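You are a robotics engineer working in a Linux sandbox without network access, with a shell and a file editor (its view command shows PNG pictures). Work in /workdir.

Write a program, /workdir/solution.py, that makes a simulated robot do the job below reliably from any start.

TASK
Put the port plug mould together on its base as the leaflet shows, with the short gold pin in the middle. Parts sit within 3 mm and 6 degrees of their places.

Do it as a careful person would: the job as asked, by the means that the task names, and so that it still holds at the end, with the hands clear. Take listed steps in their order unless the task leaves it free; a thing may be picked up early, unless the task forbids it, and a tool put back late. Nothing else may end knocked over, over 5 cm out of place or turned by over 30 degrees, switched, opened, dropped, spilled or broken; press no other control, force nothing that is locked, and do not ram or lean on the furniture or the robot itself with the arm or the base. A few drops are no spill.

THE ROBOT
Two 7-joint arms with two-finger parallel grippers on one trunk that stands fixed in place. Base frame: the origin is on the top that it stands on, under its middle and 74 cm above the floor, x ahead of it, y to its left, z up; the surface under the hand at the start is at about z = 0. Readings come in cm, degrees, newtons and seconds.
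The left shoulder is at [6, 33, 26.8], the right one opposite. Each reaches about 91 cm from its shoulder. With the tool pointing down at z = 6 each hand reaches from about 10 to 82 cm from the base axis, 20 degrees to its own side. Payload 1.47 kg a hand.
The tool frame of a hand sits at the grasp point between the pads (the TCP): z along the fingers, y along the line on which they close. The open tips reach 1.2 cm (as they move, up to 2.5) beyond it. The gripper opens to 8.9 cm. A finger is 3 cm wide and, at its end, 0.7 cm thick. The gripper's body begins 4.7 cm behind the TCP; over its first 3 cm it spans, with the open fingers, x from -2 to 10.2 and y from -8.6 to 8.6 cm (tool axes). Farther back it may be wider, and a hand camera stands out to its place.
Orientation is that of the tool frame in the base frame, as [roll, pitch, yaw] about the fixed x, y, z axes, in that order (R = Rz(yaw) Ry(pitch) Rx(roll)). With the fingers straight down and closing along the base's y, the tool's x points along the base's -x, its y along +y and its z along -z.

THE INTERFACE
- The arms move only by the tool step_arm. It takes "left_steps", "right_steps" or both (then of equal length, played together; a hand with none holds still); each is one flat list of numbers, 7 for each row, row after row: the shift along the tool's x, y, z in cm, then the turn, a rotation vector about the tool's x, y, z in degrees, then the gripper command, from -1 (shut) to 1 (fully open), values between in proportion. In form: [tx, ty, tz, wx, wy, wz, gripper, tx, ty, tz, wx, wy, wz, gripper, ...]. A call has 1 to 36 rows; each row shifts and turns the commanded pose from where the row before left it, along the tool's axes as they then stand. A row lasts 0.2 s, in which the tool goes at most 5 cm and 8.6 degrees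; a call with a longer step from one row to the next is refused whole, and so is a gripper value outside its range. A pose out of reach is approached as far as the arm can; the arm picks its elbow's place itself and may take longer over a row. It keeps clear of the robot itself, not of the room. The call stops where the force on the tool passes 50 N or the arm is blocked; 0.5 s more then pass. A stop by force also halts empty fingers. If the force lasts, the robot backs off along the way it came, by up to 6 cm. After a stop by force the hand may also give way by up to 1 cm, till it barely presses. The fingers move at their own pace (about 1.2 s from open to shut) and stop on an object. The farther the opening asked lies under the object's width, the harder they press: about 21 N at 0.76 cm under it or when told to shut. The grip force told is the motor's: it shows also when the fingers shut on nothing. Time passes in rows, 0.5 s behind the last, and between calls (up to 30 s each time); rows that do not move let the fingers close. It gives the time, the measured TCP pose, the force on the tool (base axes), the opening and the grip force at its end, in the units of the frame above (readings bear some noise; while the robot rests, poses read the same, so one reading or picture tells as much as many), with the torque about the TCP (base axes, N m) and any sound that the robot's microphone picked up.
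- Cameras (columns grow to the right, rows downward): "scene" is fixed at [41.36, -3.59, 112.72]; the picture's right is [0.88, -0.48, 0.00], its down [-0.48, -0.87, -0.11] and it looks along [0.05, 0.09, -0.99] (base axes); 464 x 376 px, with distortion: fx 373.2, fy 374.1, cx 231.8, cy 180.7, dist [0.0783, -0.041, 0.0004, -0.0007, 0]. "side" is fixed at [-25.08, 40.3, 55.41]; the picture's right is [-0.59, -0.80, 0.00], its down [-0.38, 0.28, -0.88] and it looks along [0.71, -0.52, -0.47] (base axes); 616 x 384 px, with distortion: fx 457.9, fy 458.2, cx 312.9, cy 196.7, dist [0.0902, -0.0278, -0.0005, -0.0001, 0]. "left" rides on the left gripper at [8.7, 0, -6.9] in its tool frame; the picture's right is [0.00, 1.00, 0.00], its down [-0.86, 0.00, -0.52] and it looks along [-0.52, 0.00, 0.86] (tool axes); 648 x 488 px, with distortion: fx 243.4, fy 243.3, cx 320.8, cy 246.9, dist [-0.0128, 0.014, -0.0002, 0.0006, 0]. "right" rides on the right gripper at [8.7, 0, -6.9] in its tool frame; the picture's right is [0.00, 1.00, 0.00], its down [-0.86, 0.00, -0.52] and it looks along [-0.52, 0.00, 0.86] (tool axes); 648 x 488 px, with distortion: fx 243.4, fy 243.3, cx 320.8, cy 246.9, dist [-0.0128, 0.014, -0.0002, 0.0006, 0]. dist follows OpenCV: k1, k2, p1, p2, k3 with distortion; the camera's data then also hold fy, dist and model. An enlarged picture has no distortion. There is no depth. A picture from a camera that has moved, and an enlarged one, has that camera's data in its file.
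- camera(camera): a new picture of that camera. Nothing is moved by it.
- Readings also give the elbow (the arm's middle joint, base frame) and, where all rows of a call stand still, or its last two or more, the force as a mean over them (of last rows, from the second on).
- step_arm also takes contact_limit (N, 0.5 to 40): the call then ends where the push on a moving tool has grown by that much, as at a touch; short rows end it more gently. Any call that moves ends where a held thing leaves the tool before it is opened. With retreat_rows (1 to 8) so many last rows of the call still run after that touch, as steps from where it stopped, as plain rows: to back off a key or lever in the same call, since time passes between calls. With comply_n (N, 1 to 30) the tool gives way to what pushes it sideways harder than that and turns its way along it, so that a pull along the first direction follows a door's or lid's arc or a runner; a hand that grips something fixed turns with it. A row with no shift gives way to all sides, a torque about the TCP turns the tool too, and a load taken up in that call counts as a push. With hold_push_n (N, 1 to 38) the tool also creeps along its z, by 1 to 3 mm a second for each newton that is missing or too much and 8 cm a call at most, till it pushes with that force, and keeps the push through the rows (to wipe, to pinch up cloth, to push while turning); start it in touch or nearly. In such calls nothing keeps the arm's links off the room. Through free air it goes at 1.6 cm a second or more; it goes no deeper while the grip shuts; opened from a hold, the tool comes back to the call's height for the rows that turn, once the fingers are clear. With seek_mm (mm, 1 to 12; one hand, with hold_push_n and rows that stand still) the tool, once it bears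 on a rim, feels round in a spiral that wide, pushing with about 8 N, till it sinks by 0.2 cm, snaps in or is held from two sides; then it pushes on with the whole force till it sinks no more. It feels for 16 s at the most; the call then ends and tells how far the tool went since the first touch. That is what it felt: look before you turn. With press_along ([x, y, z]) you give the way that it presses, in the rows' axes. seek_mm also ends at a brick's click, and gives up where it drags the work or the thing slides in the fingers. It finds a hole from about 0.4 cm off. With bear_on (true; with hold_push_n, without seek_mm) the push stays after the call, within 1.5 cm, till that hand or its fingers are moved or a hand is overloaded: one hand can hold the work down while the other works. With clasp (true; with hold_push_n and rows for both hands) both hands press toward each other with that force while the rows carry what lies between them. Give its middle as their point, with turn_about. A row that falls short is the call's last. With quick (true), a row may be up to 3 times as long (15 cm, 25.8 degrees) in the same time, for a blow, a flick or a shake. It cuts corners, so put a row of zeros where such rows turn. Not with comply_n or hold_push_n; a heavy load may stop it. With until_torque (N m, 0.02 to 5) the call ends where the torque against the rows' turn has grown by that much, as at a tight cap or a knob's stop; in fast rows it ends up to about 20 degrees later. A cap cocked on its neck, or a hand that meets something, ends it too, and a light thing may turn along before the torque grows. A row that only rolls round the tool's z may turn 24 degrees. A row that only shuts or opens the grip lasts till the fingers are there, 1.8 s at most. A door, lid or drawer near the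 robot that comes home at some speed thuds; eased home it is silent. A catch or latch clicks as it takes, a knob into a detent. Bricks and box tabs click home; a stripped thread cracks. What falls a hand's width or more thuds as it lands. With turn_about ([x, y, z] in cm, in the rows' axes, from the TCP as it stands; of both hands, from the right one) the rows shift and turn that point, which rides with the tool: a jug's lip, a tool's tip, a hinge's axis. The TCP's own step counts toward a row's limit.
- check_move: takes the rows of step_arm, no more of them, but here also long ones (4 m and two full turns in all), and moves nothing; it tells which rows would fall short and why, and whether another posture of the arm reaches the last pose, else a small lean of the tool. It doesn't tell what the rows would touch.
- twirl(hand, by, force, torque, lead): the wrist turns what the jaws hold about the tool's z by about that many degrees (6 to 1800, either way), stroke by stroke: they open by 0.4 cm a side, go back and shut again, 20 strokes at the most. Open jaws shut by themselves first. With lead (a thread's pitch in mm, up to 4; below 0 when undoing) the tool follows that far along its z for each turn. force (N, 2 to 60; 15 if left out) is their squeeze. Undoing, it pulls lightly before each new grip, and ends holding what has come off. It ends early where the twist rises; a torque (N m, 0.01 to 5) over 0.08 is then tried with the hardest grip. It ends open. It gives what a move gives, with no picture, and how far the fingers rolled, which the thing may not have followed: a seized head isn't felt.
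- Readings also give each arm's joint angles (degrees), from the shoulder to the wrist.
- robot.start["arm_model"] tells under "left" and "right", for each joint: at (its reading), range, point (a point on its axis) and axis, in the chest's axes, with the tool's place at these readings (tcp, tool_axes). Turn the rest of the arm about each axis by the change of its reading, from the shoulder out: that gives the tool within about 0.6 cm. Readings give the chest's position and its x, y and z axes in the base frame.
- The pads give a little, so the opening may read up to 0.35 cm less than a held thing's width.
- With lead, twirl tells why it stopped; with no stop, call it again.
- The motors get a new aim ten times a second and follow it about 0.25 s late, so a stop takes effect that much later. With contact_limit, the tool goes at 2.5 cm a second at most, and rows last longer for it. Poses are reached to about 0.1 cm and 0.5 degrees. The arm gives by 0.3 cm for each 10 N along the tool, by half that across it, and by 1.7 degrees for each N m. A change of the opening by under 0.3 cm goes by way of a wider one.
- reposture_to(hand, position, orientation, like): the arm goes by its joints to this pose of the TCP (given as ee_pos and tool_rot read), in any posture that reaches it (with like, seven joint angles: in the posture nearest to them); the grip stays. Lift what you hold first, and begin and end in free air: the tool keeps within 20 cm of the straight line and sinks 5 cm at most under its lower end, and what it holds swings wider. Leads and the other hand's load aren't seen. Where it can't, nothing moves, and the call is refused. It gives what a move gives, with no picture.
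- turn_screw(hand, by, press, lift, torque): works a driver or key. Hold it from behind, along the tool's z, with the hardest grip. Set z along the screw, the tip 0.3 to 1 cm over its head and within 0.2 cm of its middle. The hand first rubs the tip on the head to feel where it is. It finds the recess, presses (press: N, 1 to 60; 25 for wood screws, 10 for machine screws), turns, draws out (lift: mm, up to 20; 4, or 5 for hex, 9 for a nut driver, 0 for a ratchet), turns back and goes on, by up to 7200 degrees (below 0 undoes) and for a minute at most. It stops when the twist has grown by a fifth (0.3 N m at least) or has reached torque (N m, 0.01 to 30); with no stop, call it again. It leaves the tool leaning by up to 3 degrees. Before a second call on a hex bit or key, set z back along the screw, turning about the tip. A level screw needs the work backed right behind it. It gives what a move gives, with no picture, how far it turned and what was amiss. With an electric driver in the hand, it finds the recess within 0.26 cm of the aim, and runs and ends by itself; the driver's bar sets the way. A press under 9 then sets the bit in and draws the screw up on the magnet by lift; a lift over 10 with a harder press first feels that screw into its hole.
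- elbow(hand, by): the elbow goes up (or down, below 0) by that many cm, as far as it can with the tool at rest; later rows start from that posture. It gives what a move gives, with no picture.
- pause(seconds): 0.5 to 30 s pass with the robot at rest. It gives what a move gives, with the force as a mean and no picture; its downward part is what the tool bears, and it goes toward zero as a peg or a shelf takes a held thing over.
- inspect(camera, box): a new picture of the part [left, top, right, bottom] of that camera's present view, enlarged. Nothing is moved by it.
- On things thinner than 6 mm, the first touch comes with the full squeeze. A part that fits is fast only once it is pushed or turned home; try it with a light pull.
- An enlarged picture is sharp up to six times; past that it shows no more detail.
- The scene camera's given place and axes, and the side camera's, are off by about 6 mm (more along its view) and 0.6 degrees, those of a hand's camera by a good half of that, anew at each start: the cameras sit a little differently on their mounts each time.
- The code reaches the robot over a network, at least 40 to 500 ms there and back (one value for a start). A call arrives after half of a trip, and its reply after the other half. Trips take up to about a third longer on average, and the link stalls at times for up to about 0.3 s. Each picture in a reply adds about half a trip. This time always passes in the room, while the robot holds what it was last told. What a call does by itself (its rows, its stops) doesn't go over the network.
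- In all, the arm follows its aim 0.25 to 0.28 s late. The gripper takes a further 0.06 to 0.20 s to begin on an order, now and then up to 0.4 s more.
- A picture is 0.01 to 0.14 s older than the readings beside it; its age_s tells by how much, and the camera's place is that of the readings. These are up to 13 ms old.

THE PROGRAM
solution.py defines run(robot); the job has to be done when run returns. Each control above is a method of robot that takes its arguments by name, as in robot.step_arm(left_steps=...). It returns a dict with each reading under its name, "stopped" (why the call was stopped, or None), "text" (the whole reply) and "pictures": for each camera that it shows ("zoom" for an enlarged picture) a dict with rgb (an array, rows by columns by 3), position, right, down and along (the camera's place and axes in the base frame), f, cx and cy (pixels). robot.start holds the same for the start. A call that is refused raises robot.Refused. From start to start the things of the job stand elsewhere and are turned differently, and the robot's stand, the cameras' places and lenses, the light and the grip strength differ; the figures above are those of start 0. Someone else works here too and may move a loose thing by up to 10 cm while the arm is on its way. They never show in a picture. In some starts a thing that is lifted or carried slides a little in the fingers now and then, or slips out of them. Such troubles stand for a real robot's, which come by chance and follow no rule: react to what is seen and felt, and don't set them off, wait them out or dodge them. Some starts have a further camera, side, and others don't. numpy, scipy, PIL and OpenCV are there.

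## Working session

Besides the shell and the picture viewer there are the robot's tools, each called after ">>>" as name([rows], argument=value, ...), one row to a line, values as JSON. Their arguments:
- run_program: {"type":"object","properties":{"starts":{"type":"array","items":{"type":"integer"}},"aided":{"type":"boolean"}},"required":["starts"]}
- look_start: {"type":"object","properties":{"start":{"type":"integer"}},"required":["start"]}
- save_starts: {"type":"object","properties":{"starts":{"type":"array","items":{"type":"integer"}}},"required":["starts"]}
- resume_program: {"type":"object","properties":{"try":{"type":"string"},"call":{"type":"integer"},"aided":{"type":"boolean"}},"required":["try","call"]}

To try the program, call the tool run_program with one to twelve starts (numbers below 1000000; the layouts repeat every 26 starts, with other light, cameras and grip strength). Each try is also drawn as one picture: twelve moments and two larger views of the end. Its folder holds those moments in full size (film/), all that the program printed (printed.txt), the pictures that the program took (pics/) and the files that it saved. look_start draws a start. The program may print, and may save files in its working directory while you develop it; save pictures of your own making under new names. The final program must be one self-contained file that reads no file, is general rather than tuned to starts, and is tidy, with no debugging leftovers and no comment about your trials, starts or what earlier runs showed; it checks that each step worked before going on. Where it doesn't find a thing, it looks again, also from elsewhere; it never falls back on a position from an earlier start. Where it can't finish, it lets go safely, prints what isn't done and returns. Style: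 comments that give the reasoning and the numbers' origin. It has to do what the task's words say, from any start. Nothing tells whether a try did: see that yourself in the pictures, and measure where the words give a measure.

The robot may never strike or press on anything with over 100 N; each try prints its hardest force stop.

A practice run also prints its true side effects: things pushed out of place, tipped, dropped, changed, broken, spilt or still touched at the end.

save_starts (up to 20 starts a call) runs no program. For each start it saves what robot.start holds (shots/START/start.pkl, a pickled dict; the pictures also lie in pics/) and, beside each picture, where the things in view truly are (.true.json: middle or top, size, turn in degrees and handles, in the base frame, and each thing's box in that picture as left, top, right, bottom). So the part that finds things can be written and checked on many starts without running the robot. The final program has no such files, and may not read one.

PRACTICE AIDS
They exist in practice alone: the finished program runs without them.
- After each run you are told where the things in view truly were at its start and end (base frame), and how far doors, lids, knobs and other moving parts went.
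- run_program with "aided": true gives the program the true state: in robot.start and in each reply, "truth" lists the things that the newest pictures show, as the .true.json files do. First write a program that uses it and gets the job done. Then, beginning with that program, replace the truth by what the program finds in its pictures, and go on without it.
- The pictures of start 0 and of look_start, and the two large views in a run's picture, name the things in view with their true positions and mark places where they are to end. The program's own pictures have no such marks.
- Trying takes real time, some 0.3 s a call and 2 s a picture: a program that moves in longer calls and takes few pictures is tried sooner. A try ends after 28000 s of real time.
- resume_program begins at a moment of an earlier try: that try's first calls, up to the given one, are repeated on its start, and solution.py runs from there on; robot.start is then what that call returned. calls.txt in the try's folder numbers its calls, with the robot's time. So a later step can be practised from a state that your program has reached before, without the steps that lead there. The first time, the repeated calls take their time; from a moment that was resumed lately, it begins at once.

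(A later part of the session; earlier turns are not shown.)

```bash
cd /workdir; cat src/40_plan.py
```

```text
# ---------------------------------------------------------------------------
# Planning: ways for one arm that keep clear of the room, the robot and the parts
# ---------------------------------------------------------------------------

DOWN = turn("y", 180)
CARRY_HEIGHT = 14.5     # loads and finger tips travel 3 cm over the pillars
TIP_CLEARANCE = 0.18    # between the finger tips and what a part rests on: the arm's error in height
FALL = 0.4              # how far over the table a squat part may be let go
BENT = 33               # degrees of the fourth joint; at 23 the arm is straight and can't be steered


class Space:
    """What one arm must keep clear of. Its gaps are what is left over the margins, in cm."""

    def __init__(self, chain, table, room, other_arm, things):
        self.chain, self.to_table = chain, inverse(table)
        self.room, self.other_arm = room, other_arm
        self.mould = Thing(Shape([(-10, 10, -5, 5, 0, 13)]), table)
        self.tall = [thing for thing in things if moved(thing.pose, thing.shape.corners())[:, 2].max() > 5]
        self.loose = np.vstack([moved(thing.pose, thing.shape.skin()) for thing in things])
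        # The margins stand for what is not known of the places: of the mast, the leaflet and the other arm.
        balls = [np.insert(moved(thing.pose, thing.shape.skin()), 3, 0.5 if thing.shape is MAST else 1.2, axis=1)
                 for thing in room]
        balls += [MAST.balls + (0, 0, 0, 1.2), other_arm[0].shape.balls + (0, 0, 0, 3)]
        balls.append(np.insert(moved(other_arm[1].pose, other_arm[1].shape.corners()), 3, 5, axis=1))
        self.balls = np.vstack(balls)

    def _walls(self, points):
        local = moved(self.to_table, points)
        return np.minimum(TABLE_HIGH[1] - local[..., 1], local[..., 0] - TABLE_LOW[0])

    def arm_gaps(self, postures, hand):
        link, radii = self.chain.link_of, self.chain.radii
        centres = self.chain.balls(postures)
        moving = centres[:, link >= 2]
        gaps = [self._walls(moving) - 1.5, moving[..., 2] - 6, self.mould.distance(moving) - 1.5]
        gaps += [thing.distance(moving) - 1.5 for thing in self.room + self.tall]
        gaps += [thing.distance(moving) - 3 for thing in self.other_arm]
        gaps = (np.min(gaps, 0) - radii[link >= 2]).min(1)
        # The wrist and the hand against the same arm's foot and shoulder.
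        near, far = link <= 2, link >= 5
        apart = length(centres[:, near, None] - centres[:, None, far]) - radii[near, None] - radii[far]
        tools = self.chain.tools(postures)
        to_hand = hand.distance((centres[:, link <= 3] - tools[:, None, :3, 3]) @ tools[:, :3, :3]) - radii[link <= 3]
        return np.min([gaps, apart.min((1, 2)) - 1, to_hand.min(1) - 1.5], 0)

    def hand_gaps(self, tools, hand, margin):
        """The margin is the one to keep from the parts. Gaps over 2 cm all read 2."""
        corners = hand.corners()
        placed = corners @ tools[:, :3, :3].transpose(0, 2, 1) + tools[:, None, :3, 3]
        gaps = np.minimum(self._walls(placed).min(1) - 1.5, 2)
        # The tips may come close to the table, so it only counts once they would touch.
        gaps[placed[..., 2].min(1) < 0.1] = -1
        balls = np.vstack([self.balls, np.insert(self.loose, 3, margin, axis=1)])
        reach = balls[:, 3:] + 2
        within = ((balls[:, :3] > placed.min((0, 1)) - reach) & (balls[:, :3] < placed.max((0, 1)) + reach)).all(1)
        balls, reach = balls[within], reach[within]
        for i, tool in enumerate(tools):
            local = (balls[:, :3] - tool[:3, 3]) @ tool[:3, :3]
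            close = ((local > corners.min(0) - reach) & (local < corners.max(0) + reach)).all(1)
            if close.any():
                gaps[i] = min(gaps[i], (hand.distance(local[close]) - balls[close, 3]).min())
        return gaps

    def allowed(self, postures):
        """Which postures are well away from those that the controller has turned down."""
        return (np.abs(postures[:, None] - self.chain.refused).max(2) > 6).all(1)

    def route(self, start, goal, hand, chance):
        """Postures to pass, with straight joint moves between them; None if there is no way."""
        ends = np.array([start, goal])
        # An end that is already inside a margin only asks that the way gets no worse than that.
        arm_floor = min(0, self.arm_gaps(ends, hand).min() - 0.2)
        hand_floor = min(0, self.hand_gaps(self.chain.tools(ends), hand, 2).min() - 0.2)
        lowest = min(CARRY_HEIGHT - 1, self._lowest(ends, hand).min() - 0.5)

        def free(postures):
            good = (self._lowest(postures, hand) > lowest) & (self.arm_gaps(postures, hand) > arm_floor)
            good &= self.allowed(postures) & (postures[:, 3] > BENT) | (np.abs(postures - start).max(1) < 12)
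            if good.any():
                good[good] = self.hand_gaps(self.chain.tools(postures[good]), hand, 2) > hand_floor
            return good

        def advance(a, b):
            """How far a straight move from a gets toward b."""
            way = np.linspace(a, b, 3 + int(np.abs((b - a) * JOINT_SWEEP).sum() / 3))
            for at in range(1, len(way), 12):
                good = free(way[at:at + 12])
                if not good.all():
                    return way[max(at + good.argmin() - 2, 0)], False
            return b, True

        def shortened(way):
            """The way without its start, and without every posture that it can do without."""
            kept, at = [], 0
            while at < len(way) - 1:
                at = next(i for i in range(len(way) - 1, at, -1) if i == at + 1 or advance(way[at], way[i])[1])
                kept.append(way[at])
            return kept

        # Mostly the straight way does, or one with the upper arm raised a little at its ends.
        for lift in np.outer((0, 5, 12, 22), (0, -1, 0, 0, 0, 0, 0)):
            way = [start, start + lift, goal + lift, goal]
            if all(advance(a, b)[1] for a, b in zip(way, way[1:])):
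                return shortened(way)
        # Else a tree grows from each end, by turns toward a random posture and toward the other, till they meet.
        trees, low, high = ([[start]], [[goal]]), self.chain.range[:, 0] + 12, self.chain.range[:, 1] - 12
        mine = [start]
        for count in range(300):
            other = min(trees[1 - count % 2], key=lambda way: length((way[-1] - mine[-1]) * JOINT_SWEEP))
            end, met = advance(other[-1], mine[-1])
            if met:
                return shortened(other + mine[::-1] if count % 2 else mine + other[::-1])
            trees[1 - count % 2].append(other + [end])
            spread = chance.normal(size=7) * JOINT_SPREAD * chance.uniform(0.3, 1 + count / 100)
            via = np.clip(start + chance.random() * (goal - start) + spread, low, high)
            near = min(trees[1 - count % 2], key=lambda way: length((way[-1] - via) * JOINT_SWEEP))
            mine = near + [advance(near[-1], via)[0]]
            trees[1 - count % 2].append(mine)
        return None

    def _lowest(self, postures, hand):
        tools = self.chain.tools(postures)
        return (tools[:, 2, :3] @ hand.corners().T).min(1) + tools[:, 2, 3]

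    def postures(self, tools, hand, now, chance=None):
        """Postures that reach the tool poses, as (cost, which pose, posture), the best first.

        They are plain elbow-up ones; with chance, any that random guesses lead to.
        """
        if not len(tools):
            return []
        if chance is None:
            which = np.tile(np.arange(len(tools)), 7)
            guesses = self.chain.guesses(tools[which], np.repeat((0, 20, -20, 45, -45, 75, -75), len(tools)))
        else:
            which = np.arange(400) % len(tools)
            guesses = self.chain.guesses(tools[which], 0) + chance.normal(size=(400, 7)) * (35, 25, 50, 20, 80, 40, 60)
        found, good = self.chain.solve(tools[which], guesses, swivel=chance is not None)
        # The wrist is straight at 0 of its sixth joint.
        good &= self.allowed(found) & (found[:, 3] > BENT + 3) & (np.abs(found[:, 5]) > 12) & (np.abs(found[:, ::2]).max(1) < 155)
        if not good.any():
            return []
        found, which = found[good], which[good]
        gaps = self.arm_gaps(found, hand)
        costs = (np.abs(found[:, 2]) / 40 + np.abs(found[:, 4]) / 120 + np.maximum(np.abs(found[:, 6]) - 100, 0) / 25
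                 + np.maximum(55 - found[:, 3], 0) / 10 + np.maximum(found[:, 3] - 155, 0) / 10
                 + np.maximum(3 - gaps, 0) + np.abs((found - now) * JOINT_SWEEP).sum(1) / 150)
        return [(costs[i], which[i], found[i]) for i in np.argsort(costs) if gaps[i] > 0]

    def follow(self, posture, tools, hand):
        """The posture after the tool has passed these poses, or None if the arm can't or would touch."""
        way = [posture]
        for tool in tools:
            found, good = self.chain.solve(tool[None], [way[-1]])
            if not good[0] or found[0, 3] < BENT:
                return None
            way.append(found[0])
        way = np.array(way)
        return way[-1] if self.arm_gaps(way, hand).min() > 0 and self.allowed(way).all() else None


# Roughly how far each joint swings the hand, in cm for a degree; and how widely to try it for a way round.
JOINT_SWEEP = np.array([1.0, 1.0, 0.7, 0.8, 0.4, 0.4, 0.2])
JOINT_SPREAD = np.array([20, 20, 25, 25, 20, 20, 30])


class Hold:
    """A part's pose in the tool frame, and its width between the pads."""

    def __init__(self, kind, pose, width):
        self.kind, self.pose, self.width = kind, pose, width

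    def tool(self, pose):
        """Where the tool is when the part is at that pose."""
        return pose @ inverse(self.pose)

    def laden(self, hand):
        """The hand's shape with a box round the part."""
        corners = moved(self.pose, self.kind.shape.corners())
        return Shape(np.vstack([hand.boxes, [np.column_stack([corners.min(0), corners.max(0)])]]))


def pad_points(tool, width):
    return moved(tool, grid(spaced(-1.6, 1.6, 0.1), [0], finger_tips(width) - spaced(0, 4, 0.1)))


def standing_hold(kind, tilt, width, yaw=0, along=0.0, shallow=False):
    """A hold on a standing part, evenly about a point along its x. The hand leans by tilt, its camera upward."""
    tool = turn("z", yaw) @ DOWN @ turn("y", tilt)
    pad = pad_points(tool, width)
    # A leaning pad touches with a corner only, so it goes deeper where the part allows.
    deepest = max(kind.height - kind.bite - abs(tilt) / 45 * (kind is not INSERT), TIP_CLEARANCE)
    if shallow:
        deepest = kind.height - 0.6
    rise = deepest - pad[:, 2].min()
    touching = pad[pad[:, 2] + rise <= kind.height]
    return Hold(kind, inverse(shift(*(along, 0) - touching[:, :2].mean(0), rise) @ tool), width)


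def corner_hold(kind, tilt):
    """A hold with the pads' upper corners, which keeps the hand farthest from what stands behind the part."""
    tool = DOWN @ turn("y", tilt)
    # The pads' ends cross the part's axis at this height, 0.6 cm or more from their corners.
    crossing = kind.height - kind.bite * math.cos(math.radians(tilt)) ** 2
    along = min(2.6, (crossing - TIP_CLEARANCE) / math.sin(math.radians(abs(tilt))))
    point = moved(tool, (math.copysign(along - 1.6, tilt), 0, finger_tips(kind.width)))
    return Hold(kind, inverse(shift(*-point) @ shift(z=crossing) @ tool), kind.width)


def pressing_hold(kind, tilt):
    """The finger tips set on a flat part's top, 3.2 cm apart: that suits the ring as well as the plates."""
    tool = DOWN @ turn("y", tilt)
    point = moved(tool, (-1.6 * np.sign(tilt), 0, finger_tips(3.2)))
    spot = Kind("spot", Shape(rods=[(0, 0, 0.1, 0, kind.height)]), ())
    return Hold(spot, inverse(shift(*-point) @ shift(z=kind.height) @ tool), 3.2)


def holds(part):
    """The ways to hold a standing part, in groups from the surest to the least sure."""
    kind = part.kind
    # The spacer block is also narrow enough along the mould's long way.
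    ways = [(kind.width, 0)] + [(2.6, 90), (2.6, 270)] * (kind is SPACER)
    groups = [[standing_hold(kind, tilt, *way) for tilt in tilts for way in ways]
              for tilts in ((0,), (15, -15), (30, -30), (45,), (60,))]
    groups += [[corner_hold(kind, tilt) for tilt in (-22, -32, 37)]] * kind.round
    # What a part leans on may leave room for the fingers only higher up, or toward one end.
    ends = (0, 0.4 * kind.radius, -0.4 * kind.radius) if kind.radius > 4 else (0,)
    return groups + [[standing_hold(kind, tilt, kind.width, 0, along, shallow) for tilt in tilts for along in ends]
                     for shallow in (False, True) for tilts in ((0,), (20, -20)) if part.astray]


def profile(kind, axis):
    """A part as pads see it that close along one of its axes: points halfway between them, its width at each,
    and whether a pad can bear there. A round part offers only the line along its side, or the middle of its end.
    """
    rods, extent = kind.shape.rods, np.ptp(kind.shape.corners(), axis=0)
    if kind.round and axis == 1:
        points = grid(np.linspace(-1, 1, 11) * kind.radius, [0], spaced(0, extent[2], 0.05))
        radii = (rods[:, 2] * (rods[:, 3] <= points[:, 2:]) * (points[:, 2:] <= rods[:, 4])).max(1)
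        return points, 2 * np.sqrt(np.maximum(radii ** 2 - points[:, 0] ** 2, 0)), points[:, 0] == 0
    half = np.where(np.arange(3) == axis, 0, 0.2 if kind.round else extent / 2)
    points = kind.middle + grid(*[spaced(-size, size, 0.2) for size in half])
    return points, np.full(len(points), kind.height if axis == 2 else extent[axis]), np.full(len(points), True)


def turning_hold(kind, start, end, across, tilt, aside):
    """The firmest hold in which a part can be taken from one rest and set down in another, or None.

    The pads close along across, one of the part's axes, and the hand leans by tilt at the start.
    aside, unless 0, is about how far their middle is to be from the part's.
    """
    points, widths, bearing = profile(kind, int(np.abs(across).argmax()))
    down = across * (across @ start[2, :3]) - start[2, :3]
    down /= length(down)
    tool = frame(np.column_stack([cross(across, down), across, down]), kind.middle) @ turn("y", tilt)
    if widths.max() > FULL_OPENING - 1 or lean_of(end @ tool) < 180 - 68:
        return None
    x, _, z = moved(inverse(tool), points).T
    hand, best = gripper(widths.max() + 1).corners() - (0, 0, finger_tips(widths.max() + 1)), (-1, None)
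    # A squat part may be let go a little over the table, which lets the pads take more of it.
    for along, fall in itertools.product(spaced(-4.5, 4.5, 0.1), (0, FALL) if kind.height < 3 else (0,)):
        # The tips go as deep as the table allows in both rests, while the part stays 1.5 cm from the palm.
        deep = min(z.min() + 5.5, *[(moved(rest @ tool @ shift(along), hand)[:, 2].min() - lowest) / -(rest @ tool)[2, 2]
                                    for rest, lowest in ((start, TIP_CLEARANCE), (end, TIP_CLEARANCE - fall))])
        outside = np.max([np.abs(x - along) - 1.6, z - deep, deep - 4 - z], 0)
        # The pads meet the widest piece that they cover or nearly cover, and give by 1 mm each.
        touching = bearing & (outside < 0) & (widths > widths[outside < 0.12].max(initial=0) - 0.2)
        if touching.sum() > 7 and outside[touching].min() < -0.15:
            span, width = math.hypot(np.ptp(x[touching]), np.ptp(z[touching])), widths[touching].max()
            merit = (min(span, 1.5) - fall / 2 - 0.05 * math.hypot(x[touching].mean(), z[touching].mean())
                     - 0.2 * abs(along - aside) * bool(aside))
            if merit > best[0]:
                best = merit, Hold(kind, inverse(tool @ shift(along, 0, deep - finger_tips(width))), width)
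    return best[1]


@functools.cache
def turning_holds(kind, start, end):
    """The holds that take a fallen part from one of its rests to the same or the next, the handiest first."""
    tilts = (0, 25, -25, 45) if start == end else (60, -30, 66, -36, 50, -22)
    start, end = kind.rests[start], kind.rests[end]
    # The pads must be about level in both rests.
    axes = [sign * axis for axis in np.eye(3)[[1, 0, 2]] for sign in (1, -1)
            if max(abs(axis @ start[2, :3]), abs(axis @ end[2, :3])) < 0.3 and not (kind.round and axis[0])]
    found = [turning_hold(kind, start, end, across, tilt, aside)
             for aside in ((0, 1.2, -1.2) if start is end else (0,)) for tilt in tilts for across in axes]
    return [hold for hold in found if hold]


class Visit:
    """A checked way for a hand to a part's pose: to the posture, straight to the knee, then down.

    high and knee are shifts from where the way ends; at the knee the finger tips are just over the part.
    """

    def __init__(self, cost, hand, pose, hold, opening, posture, high, knee):
        self.cost, self.hand, self.pose, self.hold, self.opening = cost, hand, pose, hold, opening
        self.posture, self.high, self.knee = posture, high, knee


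def best_visit(space, hand, now, poses, hold, margin=0.25, plays=(0.75, 0.45), chance=None, plumb=False):
    """The best of the part's poses at which this hand can take it up or set it down, or None.

    plays are the gaps to try between each open pad and the part.
    """
    best = None
    poses, tools = np.array(poses), np.array([hold.tool(pose) for pose in poses])
    within = length(tools[:, :3, 3] - WRIST * tools[:, :3, 2] - space.chain.shoulder) < WRIST_REACH
    if not within.any():
        return None
    poses, tools = poses[within], tools[within]
    shut = space.hand_gaps(tools, gripper(hold.width), margin)
    for play in plays:
        opening = min(hold.width + 2 * play, FULL_OPENING)
        shape = gripper(opening)
        gaps = np.minimum(shut, space.hand_gaps(tools, shape, margin))
        free = np.flatnonzero(gaps > 0)
        options = [(cost + 2 * max(1 - gaps[free[i]], 0) + 4 * (plays[0] - play), free[i], posture)
                   for cost, i, posture in space.postures(tools[free], shape, now, chance)]
        for cost, i, posture in sorted(options, key=lambda option: option[0])[:20]:
            if best and cost > best.cost:
                break
            for knee, high in ways_up(tools[i], hold, space.mould.pose[:2, 3])[:1 if plumb else None]:
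                line = np.array([shift(*offset) @ tools[i] for offset in (knee / 2, *np.linspace(knee, high, 13))])
                # Straight up, a part stays within its own outline; on a slant it needs checking.
                swept = hold.laden(shape) if (high - knee)[:2].any() else shape
                top = space.follow(posture, line[1::4], shape)
                if top is not None and space.hand_gaps(line, swept, margin).min() > 0:
                    best = Visit(cost, hand, poses[i], hold, opening, top, high, knee)
                    break
    return best


def ways_up(tool, hold, middle):
    """Knees and ends of ways up to carrying height: plumb, or slanting toward the table's middle or the wrist."""
    heights = moved(tool @ hold.pose, hold.kind.shape.corners())[:, 2]
    tips = moved(tool, gripper(hold.width).corners())[:, 2].min()
    # Pads that lean sideways must leave the part along their own faces.
    up = (0, 0, 1) - tool[:3, 1] * tool[2, 1] * (abs(tool[2, 1]) > 0.12)
    knee = up / up[2] * (heights.max() + 1 - tips)
    rise = max(CARRY_HEIGHT - min(tips, heights.min()), knee[2] + 2, 5)
    inward, back = middle - tool[:2, 3], -tool[:2, 2]
    slants = [np.zeros(2)]
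    if length(back) > 0.1:
        slants += [back * 0.6, back * 1.3]
    if length(inward) > 20:
        slants += [turn("z", aside)[:2, :2] @ inward / length(inward) * share
                   for aside, share in ((0, 0.3), (0, 0.8), (0, 1.6), (35, 1.2), (-35, 1.2))]
    return [(knee, np.append(knee[:2] + slant * (rise - knee[2]), rise)) for slant in slants]
```

```bash
cd /workdir; cat src/60_scene.py src/65_choose.py
```

```text
# ---------------------------------------------------------------------------
# Knowing where everything is, and getting about in it
# ---------------------------------------------------------------------------

# Upper arm upright, hand high and turned a little inward: clear of the wall and of the other arm's work.
PARKED = np.array([15.0, 0, 0, 55, 0, 115, 0])
# The most telling colours and the largest things first, so that their likes aren't taken for smaller ones.
LOOSE_KINDS = (RACK, CAVITY, COVER, RETAINER, CORE, EJECTOR, SPACER, RING, BUSH, INSERT, SPRING)
PINS = (GOLD_PIN, STEEL_PIN)


class Scene:
    def __init__(self, robot):
        self.rig = Rig(robot)
        self.chance = np.random.default_rng(0)
        self.base = Part(BASE, None)
        self.room = []
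        self.loose, self.placed = [], []
        self.hand = None                 # the one at work; the other is parked
        self.held = self.hold = None     # the part in it, and how it sits there
        self.lost = {}                   # where each kind of part has lately gone missing

    @property
    def table(self):
        """The base's pose, with y toward the wall."""
        return self.base.pose

    def things(self, *but):
        return [thing for thing in [self.base] + self.placed + self.loose if thing not in but]

    def forget(self, *parts):
        self.loose = [part for part in self.loose if part not in parts]

    def rebase(self, pose):
        """Takes a new measure of the base; what has been placed on it goes along."""
        change = pose @ inverse(self.table)
        for part in [self.base] + self.placed:
            part.pose = change @ part.pose

    # -- getting about ------------------------------------------------------

    def space(self, hand, *but, other_parked=False):
        other = HANDS[hand == "left"]
        body = self.rig.body(other)
        if other_parked:
            chain = self.rig.chains[other]
            body = [Thing(Shape(balls=np.column_stack([chain.balls(PARKED[None])[0], chain.radii]))),
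                    Thing(gripper(FULL_OPENING), chain.tools(PARKED[None])[0])]
        return Space(self.rig.chains[hand], self.table, self.room, body, self.things(*but))

    def travel(self, hand, posture):
        """Takes the arm to a posture by a checked way, with the other arm parked."""
        if posture is not PARKED:
            self.park(HANDS[hand == "left"])
            self.hand = hand
        shape = gripper(self.rig.width(hand))
        if self.held and hand == self.hand:
            shape = self.hold.laden(shape)
        route = self.space(hand).route(self.rig.posture(hand), posture, shape, self.chance)
        if route is None:
            self.rig.chains[hand].refuse(posture)
            raise Setback(f"no way for the {hand} arm")
        for via in route:
            stop = self.rig.swing(hand, via)
            if stop:
                raise Setback(stop)

    def park(self, hand):
        if length(self.rig.tool(hand)[:3, 3] - self.rig.chains[hand].tools(PARKED[None])[0, :3, 3]) > 3:
            self.travel(hand, PARKED)

    def aim_camera(self, hand, point, distance, stances):
        """Brings the hand's camera to look at the point, from the best of the stances (heading, tilt).

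        At heading 0 the camera is on the hand's far side. Gives whether one of them could be reached.
        """
        rig = self.rig
        away = point - rig.chains[hand].shoulder
        tools = []
        for heading, tilt in stances:
            tool = turn("z", math.degrees(math.atan2(away[1], away[0])) + 180 + heading) @ DOWN @ turn("y", tilt)
            lens = tool @ rig.lenses[hand]
            tools.append(shift(*(point - distance * lens[:3, 2] - lens[:3, 3])) @ tool)
        tools, shape = np.array(tools), gripper(rig.width(hand))
        space = self.space(hand, other_parked=True)
        tools = tools[space.hand_gaps(tools, shape, 2) > 0]
        options = space.postures(tools, shape, rig.posture(hand))
        try:
            if options:
                self.travel(hand, options[0][2])
        except Setback:
            return False
        return bool(options)

    # -- the fixed things ---------------------------------------------------

    def find_room(self):
        """Finds the base and the leaflet; the wall and the table's edges follow from them."""
        rig = self.rig
        views = rig.first
        for attempt in range(3):
            found = [(settle(BASE, pose, view), camera) for camera, view in views.items()
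                     for pose in spots(BASE, view, (10, -50), (90, 50), 3)]
            # The hand cameras are nearer and better placed than the fixed ones, so they come first.
            found = [(f.share + (camera in HANDS), f.pose) for f, camera in found if f.share > 0.6 and f.count > 180]
            base = max(found, key=lambda f: f[0])[1] if found else None
            leaflet = None if base is None else find_leaflet(base, [views[c] for c in views if c != "side"])
            if leaflet is not None:
                self.base.pose = base if (inverse(base) @ leaflet)[1, 3] > 0 else base @ turn("z", 180)
                self.room = [Thing(LEAFLET, leaflet @ LEAFLET_STANCE), Thing(LEAFLET_FOOT, leaflet), Thing(MAST)]
                rig.screens = self.room
                return
            # Nothing is known of the room yet, but straight up is free, and gives a wider view.
            for hand in HANDS:
                rig.line(hand, shift(z=6) @ rig.aims[hand])
            views = {camera: rig.look(camera) for camera in views}
        raise Setback("the base and the leaflet are not to be seen")

    def calibrate(self, hand):
        """Finds how the hand's camera really sits, from the base seen from all round.

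        Turning the hand shows the camera's offset; leaning it and changing the distance show its tilt.
        """
        rig, views = self.rig, []
        self.park(HANDS[hand == "left"])
        rig.open(hand, FULL_OPENING)
        base = Thing(BASE.shape, self.base.resting())
        for heading, tilt, distance in ((-110, 0, 27), (-55, -25, 36), (0, 0, 25), (0, 20, 38), (55, -25, 26), (110, 0, 34)):
            stances = [(heading + change, tilt) for change in (0, -20, 20)]
            if self.aim_camera(hand, moved(self.table, (0, 0, 4)), distance, stances):
                views.append(rig.look_at(hand, base))
        for reach in (1.0, 0.2):
            found = fit(base, views, freedom(xy=1, z=0.05, yaw=2), self.loose + self.placed, reach, mount=rig.mounts[hand])
            base.pose = found.pose
        if len(views) < 3 or found.share < 0.55:
            rig.mounts[hand][:] = np.eye(4)
            raise Setback(f"the {hand} camera could not be calibrated")
        self.rebase(base.pose)

    # -- the loose things ---------------------------------------------------

    def missing(self):
        """The kinds of which some part is not accounted for."""
        known = [part.kind for part in self.loose + self.placed + [self.held] if part]
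        wanted = [RACK] + [step.kind for step in STEPS]
        return [kind for kind in LOOSE_KINDS + PINS if known.count(kind) < wanted.count(kind)]

    def on_table(self, place):
        local = moved(inverse(self.table), place)[..., :2]
        return (local > TABLE_LOW).all(-1) & (local < TABLE_HIGH).all(-1)

    def overlaps(self, part, depth=0.4):
        skin = moved(part.pose, part.shape.skin())
        return any(thing.distance(skin).min() < -depth or thing.distance(part.middle[None])[0] < 0
                   for thing in self.things(part) + self.room)

    def bears_out(self, part, found, view):
        """Whether the view shows the part there. True fits have 0.7 and more of their edges, false ones under 0.5."""
        return found.share > 0.6 and found.count > 20 and colour_share(part, view, self.things(part)) > 0.35

    def spot_parts(self, camera, wide=None):
        """Looks for the missing parts from where the camera is: the whole view first, then each likely spot closely."""
        if self.missing():
            wide = wide or self.rig.look(camera)
        for kind in self.missing():
            # Pins stand in the rack only.
            if kind not in PINS:
                self.spot_kind(camera, wide, kind)
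        self.spot_pins(camera)

    def spot_kind(self, camera, wide, kind):
        corners = moved(self.table, grid(*zip(TABLE_LOW, TABLE_HIGH), [0]))[:, :2]
        for rough in spots(kind, wide, corners.min(0), corners.max(0), 12):
            middle = np.append(Part(kind, rough).middle[:2], 0.3)
            if kind not in self.missing():
                return
            if not self.on_table(middle) or any(t.distance(middle[None])[0] < 0.3 for t in self.things() + self.room):
                continue
            view = self.rig.look_at(camera, Thing(kind.shape, rough), border=3)
            if view is not None:
                # A small patch of colour tells little of a part's heading.
                found = settle(kind, rough, view, self.things(), swing=15 if kind.radius > 4 else 90)
                part = Part(kind, found.pose)
                if self.bears_out(part, found, view) and not self.overlaps(part):
                    self.loose.append(part)

    def spot_pins(self, camera):
        rack = next((part for part in self.loose if part.kind is RACK), None)
        if rack is None or not set(PINS) & set(self.missing()) or not self.refit(camera, rack):
            return
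        for x, y in RACK_HOLES:
            pose = rack.pose @ shift(x, y, RACK_FLOOR)
            if any(length(part.pose[:3, 3] - pose[:3, 3]) < 1 for part in self.loose):
                continue
            view = self.rig.look_at(camera, Thing(STEEL_PIN.shape, pose))
            for kind in PINS:
                if view is not None and kind in self.missing():
                    found = settle(kind, pose, view, self.things(), radius=0.4)
                    part = Part(kind, found.pose, RACK_FLOOR)
                    if self.bears_out(part, found, view):
                        self.loose.append(part)
                        break

    def refit(self, camera, part):
        """Looks closely at a loose part. Gives whether it is there, or None if it is hidden; if gone, it is forgotten."""
        others = self.things(part)
        view = self.rig.look_at(camera, part)
        if view is None or len(outline(part, view, others)[0]) <= 20:
            return None
        found = settle(part.kind, part.resting(), view, others, radius=0.8, swing=3)
        # A part on its side shows fewer clear edges, the spring least of all.
        if found.share > 0.55 or part.rest and found.share > 0.35 and colour_share(Part(part.kind, found.pose), view, others) > 0.6:
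            part.pose = found.pose
            return True
        self.lost[part.kind] = part.middle
        self.forget(part, *[pin for pin in self.loose if part.kind is RACK and pin.foot == RACK_FLOOR])
        return False

    def check_round(self, hand, place):
        """Makes sure that the parts round a place are still where they were; one may have been moved by 10 cm."""
        wide = self.rig.look(hand)
        for part in list(self.loose):
            others = self.things(part)
            if part.distance(place[None])[0] < 20 and len(outline(part, wide, others)[0]) > 20:
                found = fit(part, [wide], freedom(xy=0.2, yaw=1), others)
                if not self.bears_out(Part(part.kind, found.pose), found, wide):
                    self.refit(hand, part)
        known = len(self.loose)
        self.spot_parts(hand, wide)
        for part in self.loose[known:]:
            if part.distance(place[None])[0] < 15:
                raise Setback(f"the {part.kind.name} has turned up in a new place")

    def look_round(self, point, distance, stances):
        """Aims the camera of the hand at work, or else the other's. Gives whether one of them got there."""
        return any(self.aim_camera(hand, point, distance, list(stances)) for hand in sorted(HANDS, key=lambda h: h != self.hand))

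    def views_round(self, point, reach):
        """Pictures of all within reach of a point, from three sides and from straight above."""
        corners = point + grid([-reach, reach], [-reach, reach], [0])
        sides = [(range(heading - 30, heading + 31, 15), (0, -15, 15)) for heading in (-100, 0, 100)] + [(range(-90, 91, 30), (-28,))]
        views = [self.rig.look(self.hand, corners) for side in sides if self.look_round(point, 28, list(itertools.product(*side)))]
        return [view for view in views if view]

    def examine(self, point):
        """Looks for the missing parts round a place, however they may have come to rest: widely, then each closely."""
        views = self.views_round(point, 11)
        for kind in self.missing():
            while views and kind in self.missing():
                part, merit = best_guess(kind, views, self.things(), point, 11, self.chance)
                log('EXAMINE wide', kind.name, _p(part.pose), f'{merit:.2f}', len(views))
                close = merit > 0.88 and self.views_round(part.middle, kind.size + 1.5)
                if close:
                    part, merit = best_guess(kind, close, self.things(), part.middle, 2, self.chance)
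                    log('EXAMINE close', kind.name, _p(part.pose), f'{merit:.2f}', len(close), 'foot', part.foot)
                if not close or merit < 1.15:
                    break
                self.loose.append(part)

    def odd_spot(self, kind, wide, examined):
        """Where the view shows something unknown that is like the kind, away from the places examined; or None."""
        traces = Traces(wide, self.things())
        places = moved(self.table, grid(*[spaced(low, high, 0.4) for low, high in zip(TABLE_LOW, TABLE_HIGH)], [0.5]))
        pixels, inside = wide.project(places)
        x, y = pixels[inside].astype(int).T
        places = places[inside][traces.patches(kind)[y, x, 0] == 1]
        for other in examined:
            places = places[length(places - other) > 8]
        if len(places):
            pose, rating = hunt(kind, [traces], places * (1, 1, 0), self.chance)[0]
            log('ODD', kind.name, _p(pose), f'{rating:.2f}')
            if rating > 0.8:
                return moved(pose, kind.middle)
        return None

    def survey(self, kind=None):
        """Looks over the table, from one place after another, till every part is found, or all of this kind.

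        The search for one kind begins where it went missing, allows for a fall, and goes round a second time from nearer by.
        """
        # Over the table's middle and its ends, then round the mast, which hides much.
        stations = [*moved(self.table, [(0, 5, 0), (30, 0, 0), (-30, 0, 0), (40, 20, 0), (-40, 20, 0), (40, -20, 0),
                                        (-40, -20, 0)]), *np.array([(8, 0, 0), (0, 12, 0), (0, -12, 0)])]
        likely, examined = [], []
        if kind in self.lost:
            likely = [self.lost.pop(kind) * (1, 1, 0), self.table[:3, 3]]
            stations = sorted(stations + likely[:1], key=lambda station: length(station - likely[0]))

        def done():
            return kind not in self.missing() if kind else not self.missing()

        for (distance, tilts), station in itertools.product([(48, (-25, -10)), (34, (10, 25))][:2 if kind else 1], stations):
            if not done() and self.look_round(station, distance, list(itertools.product(range(-120, 121, 30), tilts))):
                wide = self.rig.look(self.hand)
                self.spot_parts(self.hand, wide)
                for point in [None, *likely, None] if kind else ():
                    point = self.odd_spot(kind, wide, examined) if point is None and not done() else point
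                    if not done() and point is not None and all(length(point * (1, 1, 0) - other) > 6 for other in examined):
                        examined.append(point * (1, 1, 0))
                        self.examine(point * (1, 1, 0) + (0, 0, 2))


# ---------------------------------------------------------------------------
# Choosing how to get a part to its seat
# ---------------------------------------------------------------------------

class Move:
    """What to do next with a part. After the visit up it is seated, or set down by the visit down, or drawn along a way."""

    def __init__(self, part, up, down=None, way=None, cost=0.0):
        self.part, self.up, self.down, self.way, self.cost = part, up, down, way, cost


class Planner(Scene):
    def visit(self, hand, part, poses, hold, but=(), **options):
        if part and (part.rest or part.astray):
            # A fallen part lies close to what it rests on or has rolled against.
            options = {"margin": 0.1, "plays": (0.75, 0.45, 0.25), **options}
        space = self.space(hand, part, *but, other_parked=True)
        return best_visit(space, hand, self.rig.posture(hand), poses, hold, **options)

    def step_for(self, part):
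        return next(step for step in STEPS[len(self.placed):] if step.kind is part.kind)

    def seat_visit(self, hand, step, hold, but=()):
        """The way to set a part on its seat from that hold, or None; but are things that will be gone by then."""
        # Only the bush and the ring stand clear of pins and pillars; all else is held from the long sides.
        yaws = range(0, 360, 30 if step.kind in (BUSH, RING) else 180)
        seats = [self.table @ flat(step.x, 0, yaw, step.foot) for yaw in yaws]
        return self.visit(hand, None, seats, hold, but, margin=0.05, plays=(0.4,), plumb=True)

    def free_places(self, hand, part):
        """A few new places for the part, well apart, with room for the fingers, and handy for this arm."""
        room = max(part.kind.radius, part.kind.height / 2) + 3
        spans = [np.arange(low + room + 5, high - room - 5, 2) for low, high in zip(TABLE_LOW, TABLE_HIGH)]
        places = moved(self.table, grid(*spans, [0.2]))
        feet = [Thing(Shape(rods=[(*chain.shoulder[:2], 12, 0, 30)])) for chain in self.rig.chains.values()]
        gaps = np.min([thing.distance(places) for thing in self.things(part)]
                      + [thing.distance(places) - 4 for thing in self.room + feet], 0) - room
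        # The arm is most at ease about 48 cm from its shoulder; the nearer the base, the shorter the carry.
        costs = (np.abs(length(places[:, :2] - self.rig.chains[hand].shoulder[:2]) - 48)
                 + 0.3 * length(places - self.table[:3, 3]) - 2 * np.minimum(gaps, 4))
        chosen = [part.middle[:2]]
        for place in places[gaps > 0][np.argsort(costs[gaps > 0]), :2]:
            if len(chosen) <= 5 and length(place - chosen).min() > 10:
                chosen.append(place)
        return chosen[1:]

    def table_visit(self, hand, part, hold, rest=0, anyhow=False):
        """The way to set the part down from that hold in that rest, or None.

        Unless any way will do, it must be possible to take it from there to its seat, or to its next rest.
        """
        kind = part.kind
        fall = max(TIP_CLEARANCE - moved(hold.tool(kind.rests[rest]), gripper(hold.width + 1).corners())[:, 2].min(), 0)
        for place in self.free_places(hand, part) if fall < FALL + 0.15 else ():
            poses = [flat(*place, yaw) @ kind.rests[rest] for yaw in range(0, 360, 20)]
            if rest and not anyhow:
                onward = [self.visit(hand, part, poses, later) for later in turning_holds(kind, rest, kind.next_rest(rest))[:3]]
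                poses = [twin for visit in onward if visit for twin in Part(kind, visit.pose).twins()]
            visit = poses and self.visit(hand, part, [shift(z=fall) @ pose for pose in poses], hold)
            if visit and (rest or anyhow or self.plan(part, False, shift(z=-fall) @ visit.pose)):
                return visit
        return None

    def plan(self, part, by_table, pose=None, chance=None):
        """The move that takes a standing part to its seat, or first to a better place on the table; or None.

        pose is where an earlier move would leave the part; with chance, any posture may take it up.
        """
        resting = part if pose is None else Part(part.kind, pose)
        gone = [other for other in self.loose if other is part or other.astray]
        for rank, group in enumerate(holds(resting)):
            options = []
            for hold, hand in itertools.product(group, HANDS):
                up = self.visit(hand, resting, resting.twins(), hold, [part], chance=chance)
                down = up and (self.table_visit(hand, part, hold) if by_table else self.seat_visit(hand, self.step_for(part), hold, gone))
                if down:
                    # A change of hands takes a little longer.
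                    cost = 3 * rank + up.cost + down.cost + (hand != self.hand)
                    options.append(Move(part, up, down if by_table else None, cost=cost))
            if options:
                return min(options, key=lambda move: move.cost)
        return None

    def plan_turn(self, part, chance):
        """A move that turns a fallen part a quarter turn toward standing, or takes it to where that can be done."""
        for rest in (part.kind.next_rest(part.rest), part.rest):
            for hold in turning_holds(part.kind, part.rest, rest):
                for hand in sorted(HANDS, key=lambda hand: hand != self.hand):
                    up = self.visit(hand, part, part.twins(), hold, chance=chance)
                    down = up and self.table_visit(hand, part, hold, rest)
                    if down:
                        return Move(part, up, down)
        return None

    def drag_ways(self, part):
        """A few free shifts along the table after which the part can be taken up."""
        pose, ways = part.resting(), []
        inward = math.degrees(math.atan2(*(self.table - pose)[1::-1, 3]))
        skin, others = moved(pose, part.shape.skin()), self.things(part) + self.room
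        for distance, aside in itertools.product((6, 10, 14, 19), (0, 25, -25, 50, -50, 75, -75, 100, -100)):
            way = moved(turn("z", inward + aside), (distance, 0, 0))
            swept = np.vstack([skin + way * share for share in spaced(0, 1, 1 / distance)])
            gaps = np.min([thing.distance(swept) for thing in others], 0)
            # The way must keep 0.6 cm from all else, or as much as the part has now.
            if len(ways) < 5 and gaps.min() > min(0.6, gaps[:len(skin)].min() - 0.1) and self.on_table(swept).all():
                # One cm short must do as well, since the part lags a little.
                short = flat(*(pose[:3, 3] + way * (1 - 1 / distance))[:2], yaw_of(pose))
                if any(self.plan(part, by_table, short) for by_table in (False, True)):
                    ways.append(way)
        return ways

    def plan_drag(self, part, chance):
        """A move that draws a flat part, by pressing on its top, to where it can be taken up; or None."""
        ways = self.drag_ways(part) if part.kind.radius > 2 * part.kind.height else []
        # The tips may press anywhere along a plate, the nearer its middle the better.
        end = max(part.shape.corners()[:, 0].max() - 2.5, 0)
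        for along, tilt, hand in itertools.product(dict.fromkeys((0, end, -end)), (0, 25, -25, 45, 60), HANDS):
            hold, space = pressing_hold(part.kind, tilt), self.space(hand, part, other_parked=True)
            poses, shape = [part.resting() @ flat(along, 0, yaw) for yaw in range(0, 360, 15)], gripper(hold.width)
            while poses and ways:
                visit = best_visit(space, hand, self.rig.posture(hand), poses, hold, plays=(0,), chance=chance)
                if visit is None:
                    break
                tool = hold.tool(visit.pose)
                low = space.follow(visit.posture, [shift(*visit.knee) @ tool, tool], shape)
                for way in ways if low is not None else ():
                    line = np.array([shift(*(way * share)) @ tool for share in spaced(0, 1, 0.1)])
                    if space.hand_gaps(line, shape, 0.25).min() > 0 and space.follow(low, line[2::2], shape) is not None:
                        return Move(part, visit, way=way)
                poses = [pose for pose in poses if not np.array_equal(pose, visit.pose)]
        return None

    def best_move(self, parts, chance, may_seat=True):
        """The best move with one of these parts: the fewer moves are left to its seat, the better."""
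        standing = [part for part in parts if not part.rest]
        for by_table in (False, True) if may_seat else (True,):
            options = [self.plan(part, by_table, chance=chance) for part in standing]
            if any(options):
                return min(filter(None, options), key=lambda move: move.cost)
        moves = (self.plan_turn(part, chance) if part.rest else self.plan_drag(part, chance) for part in parts)
        return next(filter(None, moves), None)

    def choose(self, step):
        """The next move toward this step: with one of its parts, or first with another that is astray or in the way."""
        strays = sorted((part for part in self.loose if part.astray and part.kind is not RACK), key=lambda part: -part.heights().max())
        for chance, stray in itertools.product((None, self.chance), strays):
            move = self.best_move([stray], chance, may_seat=stray.kind is step.kind and len(strays) == 1)
            if move:
                return move
        parts = [part for part in self.loose if part.kind is step.kind]
        # Nothing is seated over a part that has come to rest on the mould.
        blocking = [stray for stray in strays if (np.abs(moved(inverse(self.table), stray.middle)[:2]) < (8, 3.5)).all()]
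        parts = blocking or parts
        near = sorted(((min(other.distance(part.middle[None])[0] for part in parts), i, other)
                       for i, other in enumerate(self.loose) if other not in parts and other.kind is not RACK and other.foot != RACK_FLOOR))
        for chance in (None, self.chance):
            move = None if blocking else self.best_move(parts, chance)
            for gap, _, other in near[:3]:
                if move is None and gap < 18:
                    self.forget(other)
                    helps = self.best_move(parts, chance, not blocking)
                    self.loose.append(other)
                    move = helps and self.best_move([other], None, may_seat=False)
            if move:
                return move
        raise Setback(f"no way to take up the {parts[0].kind.name}")
```

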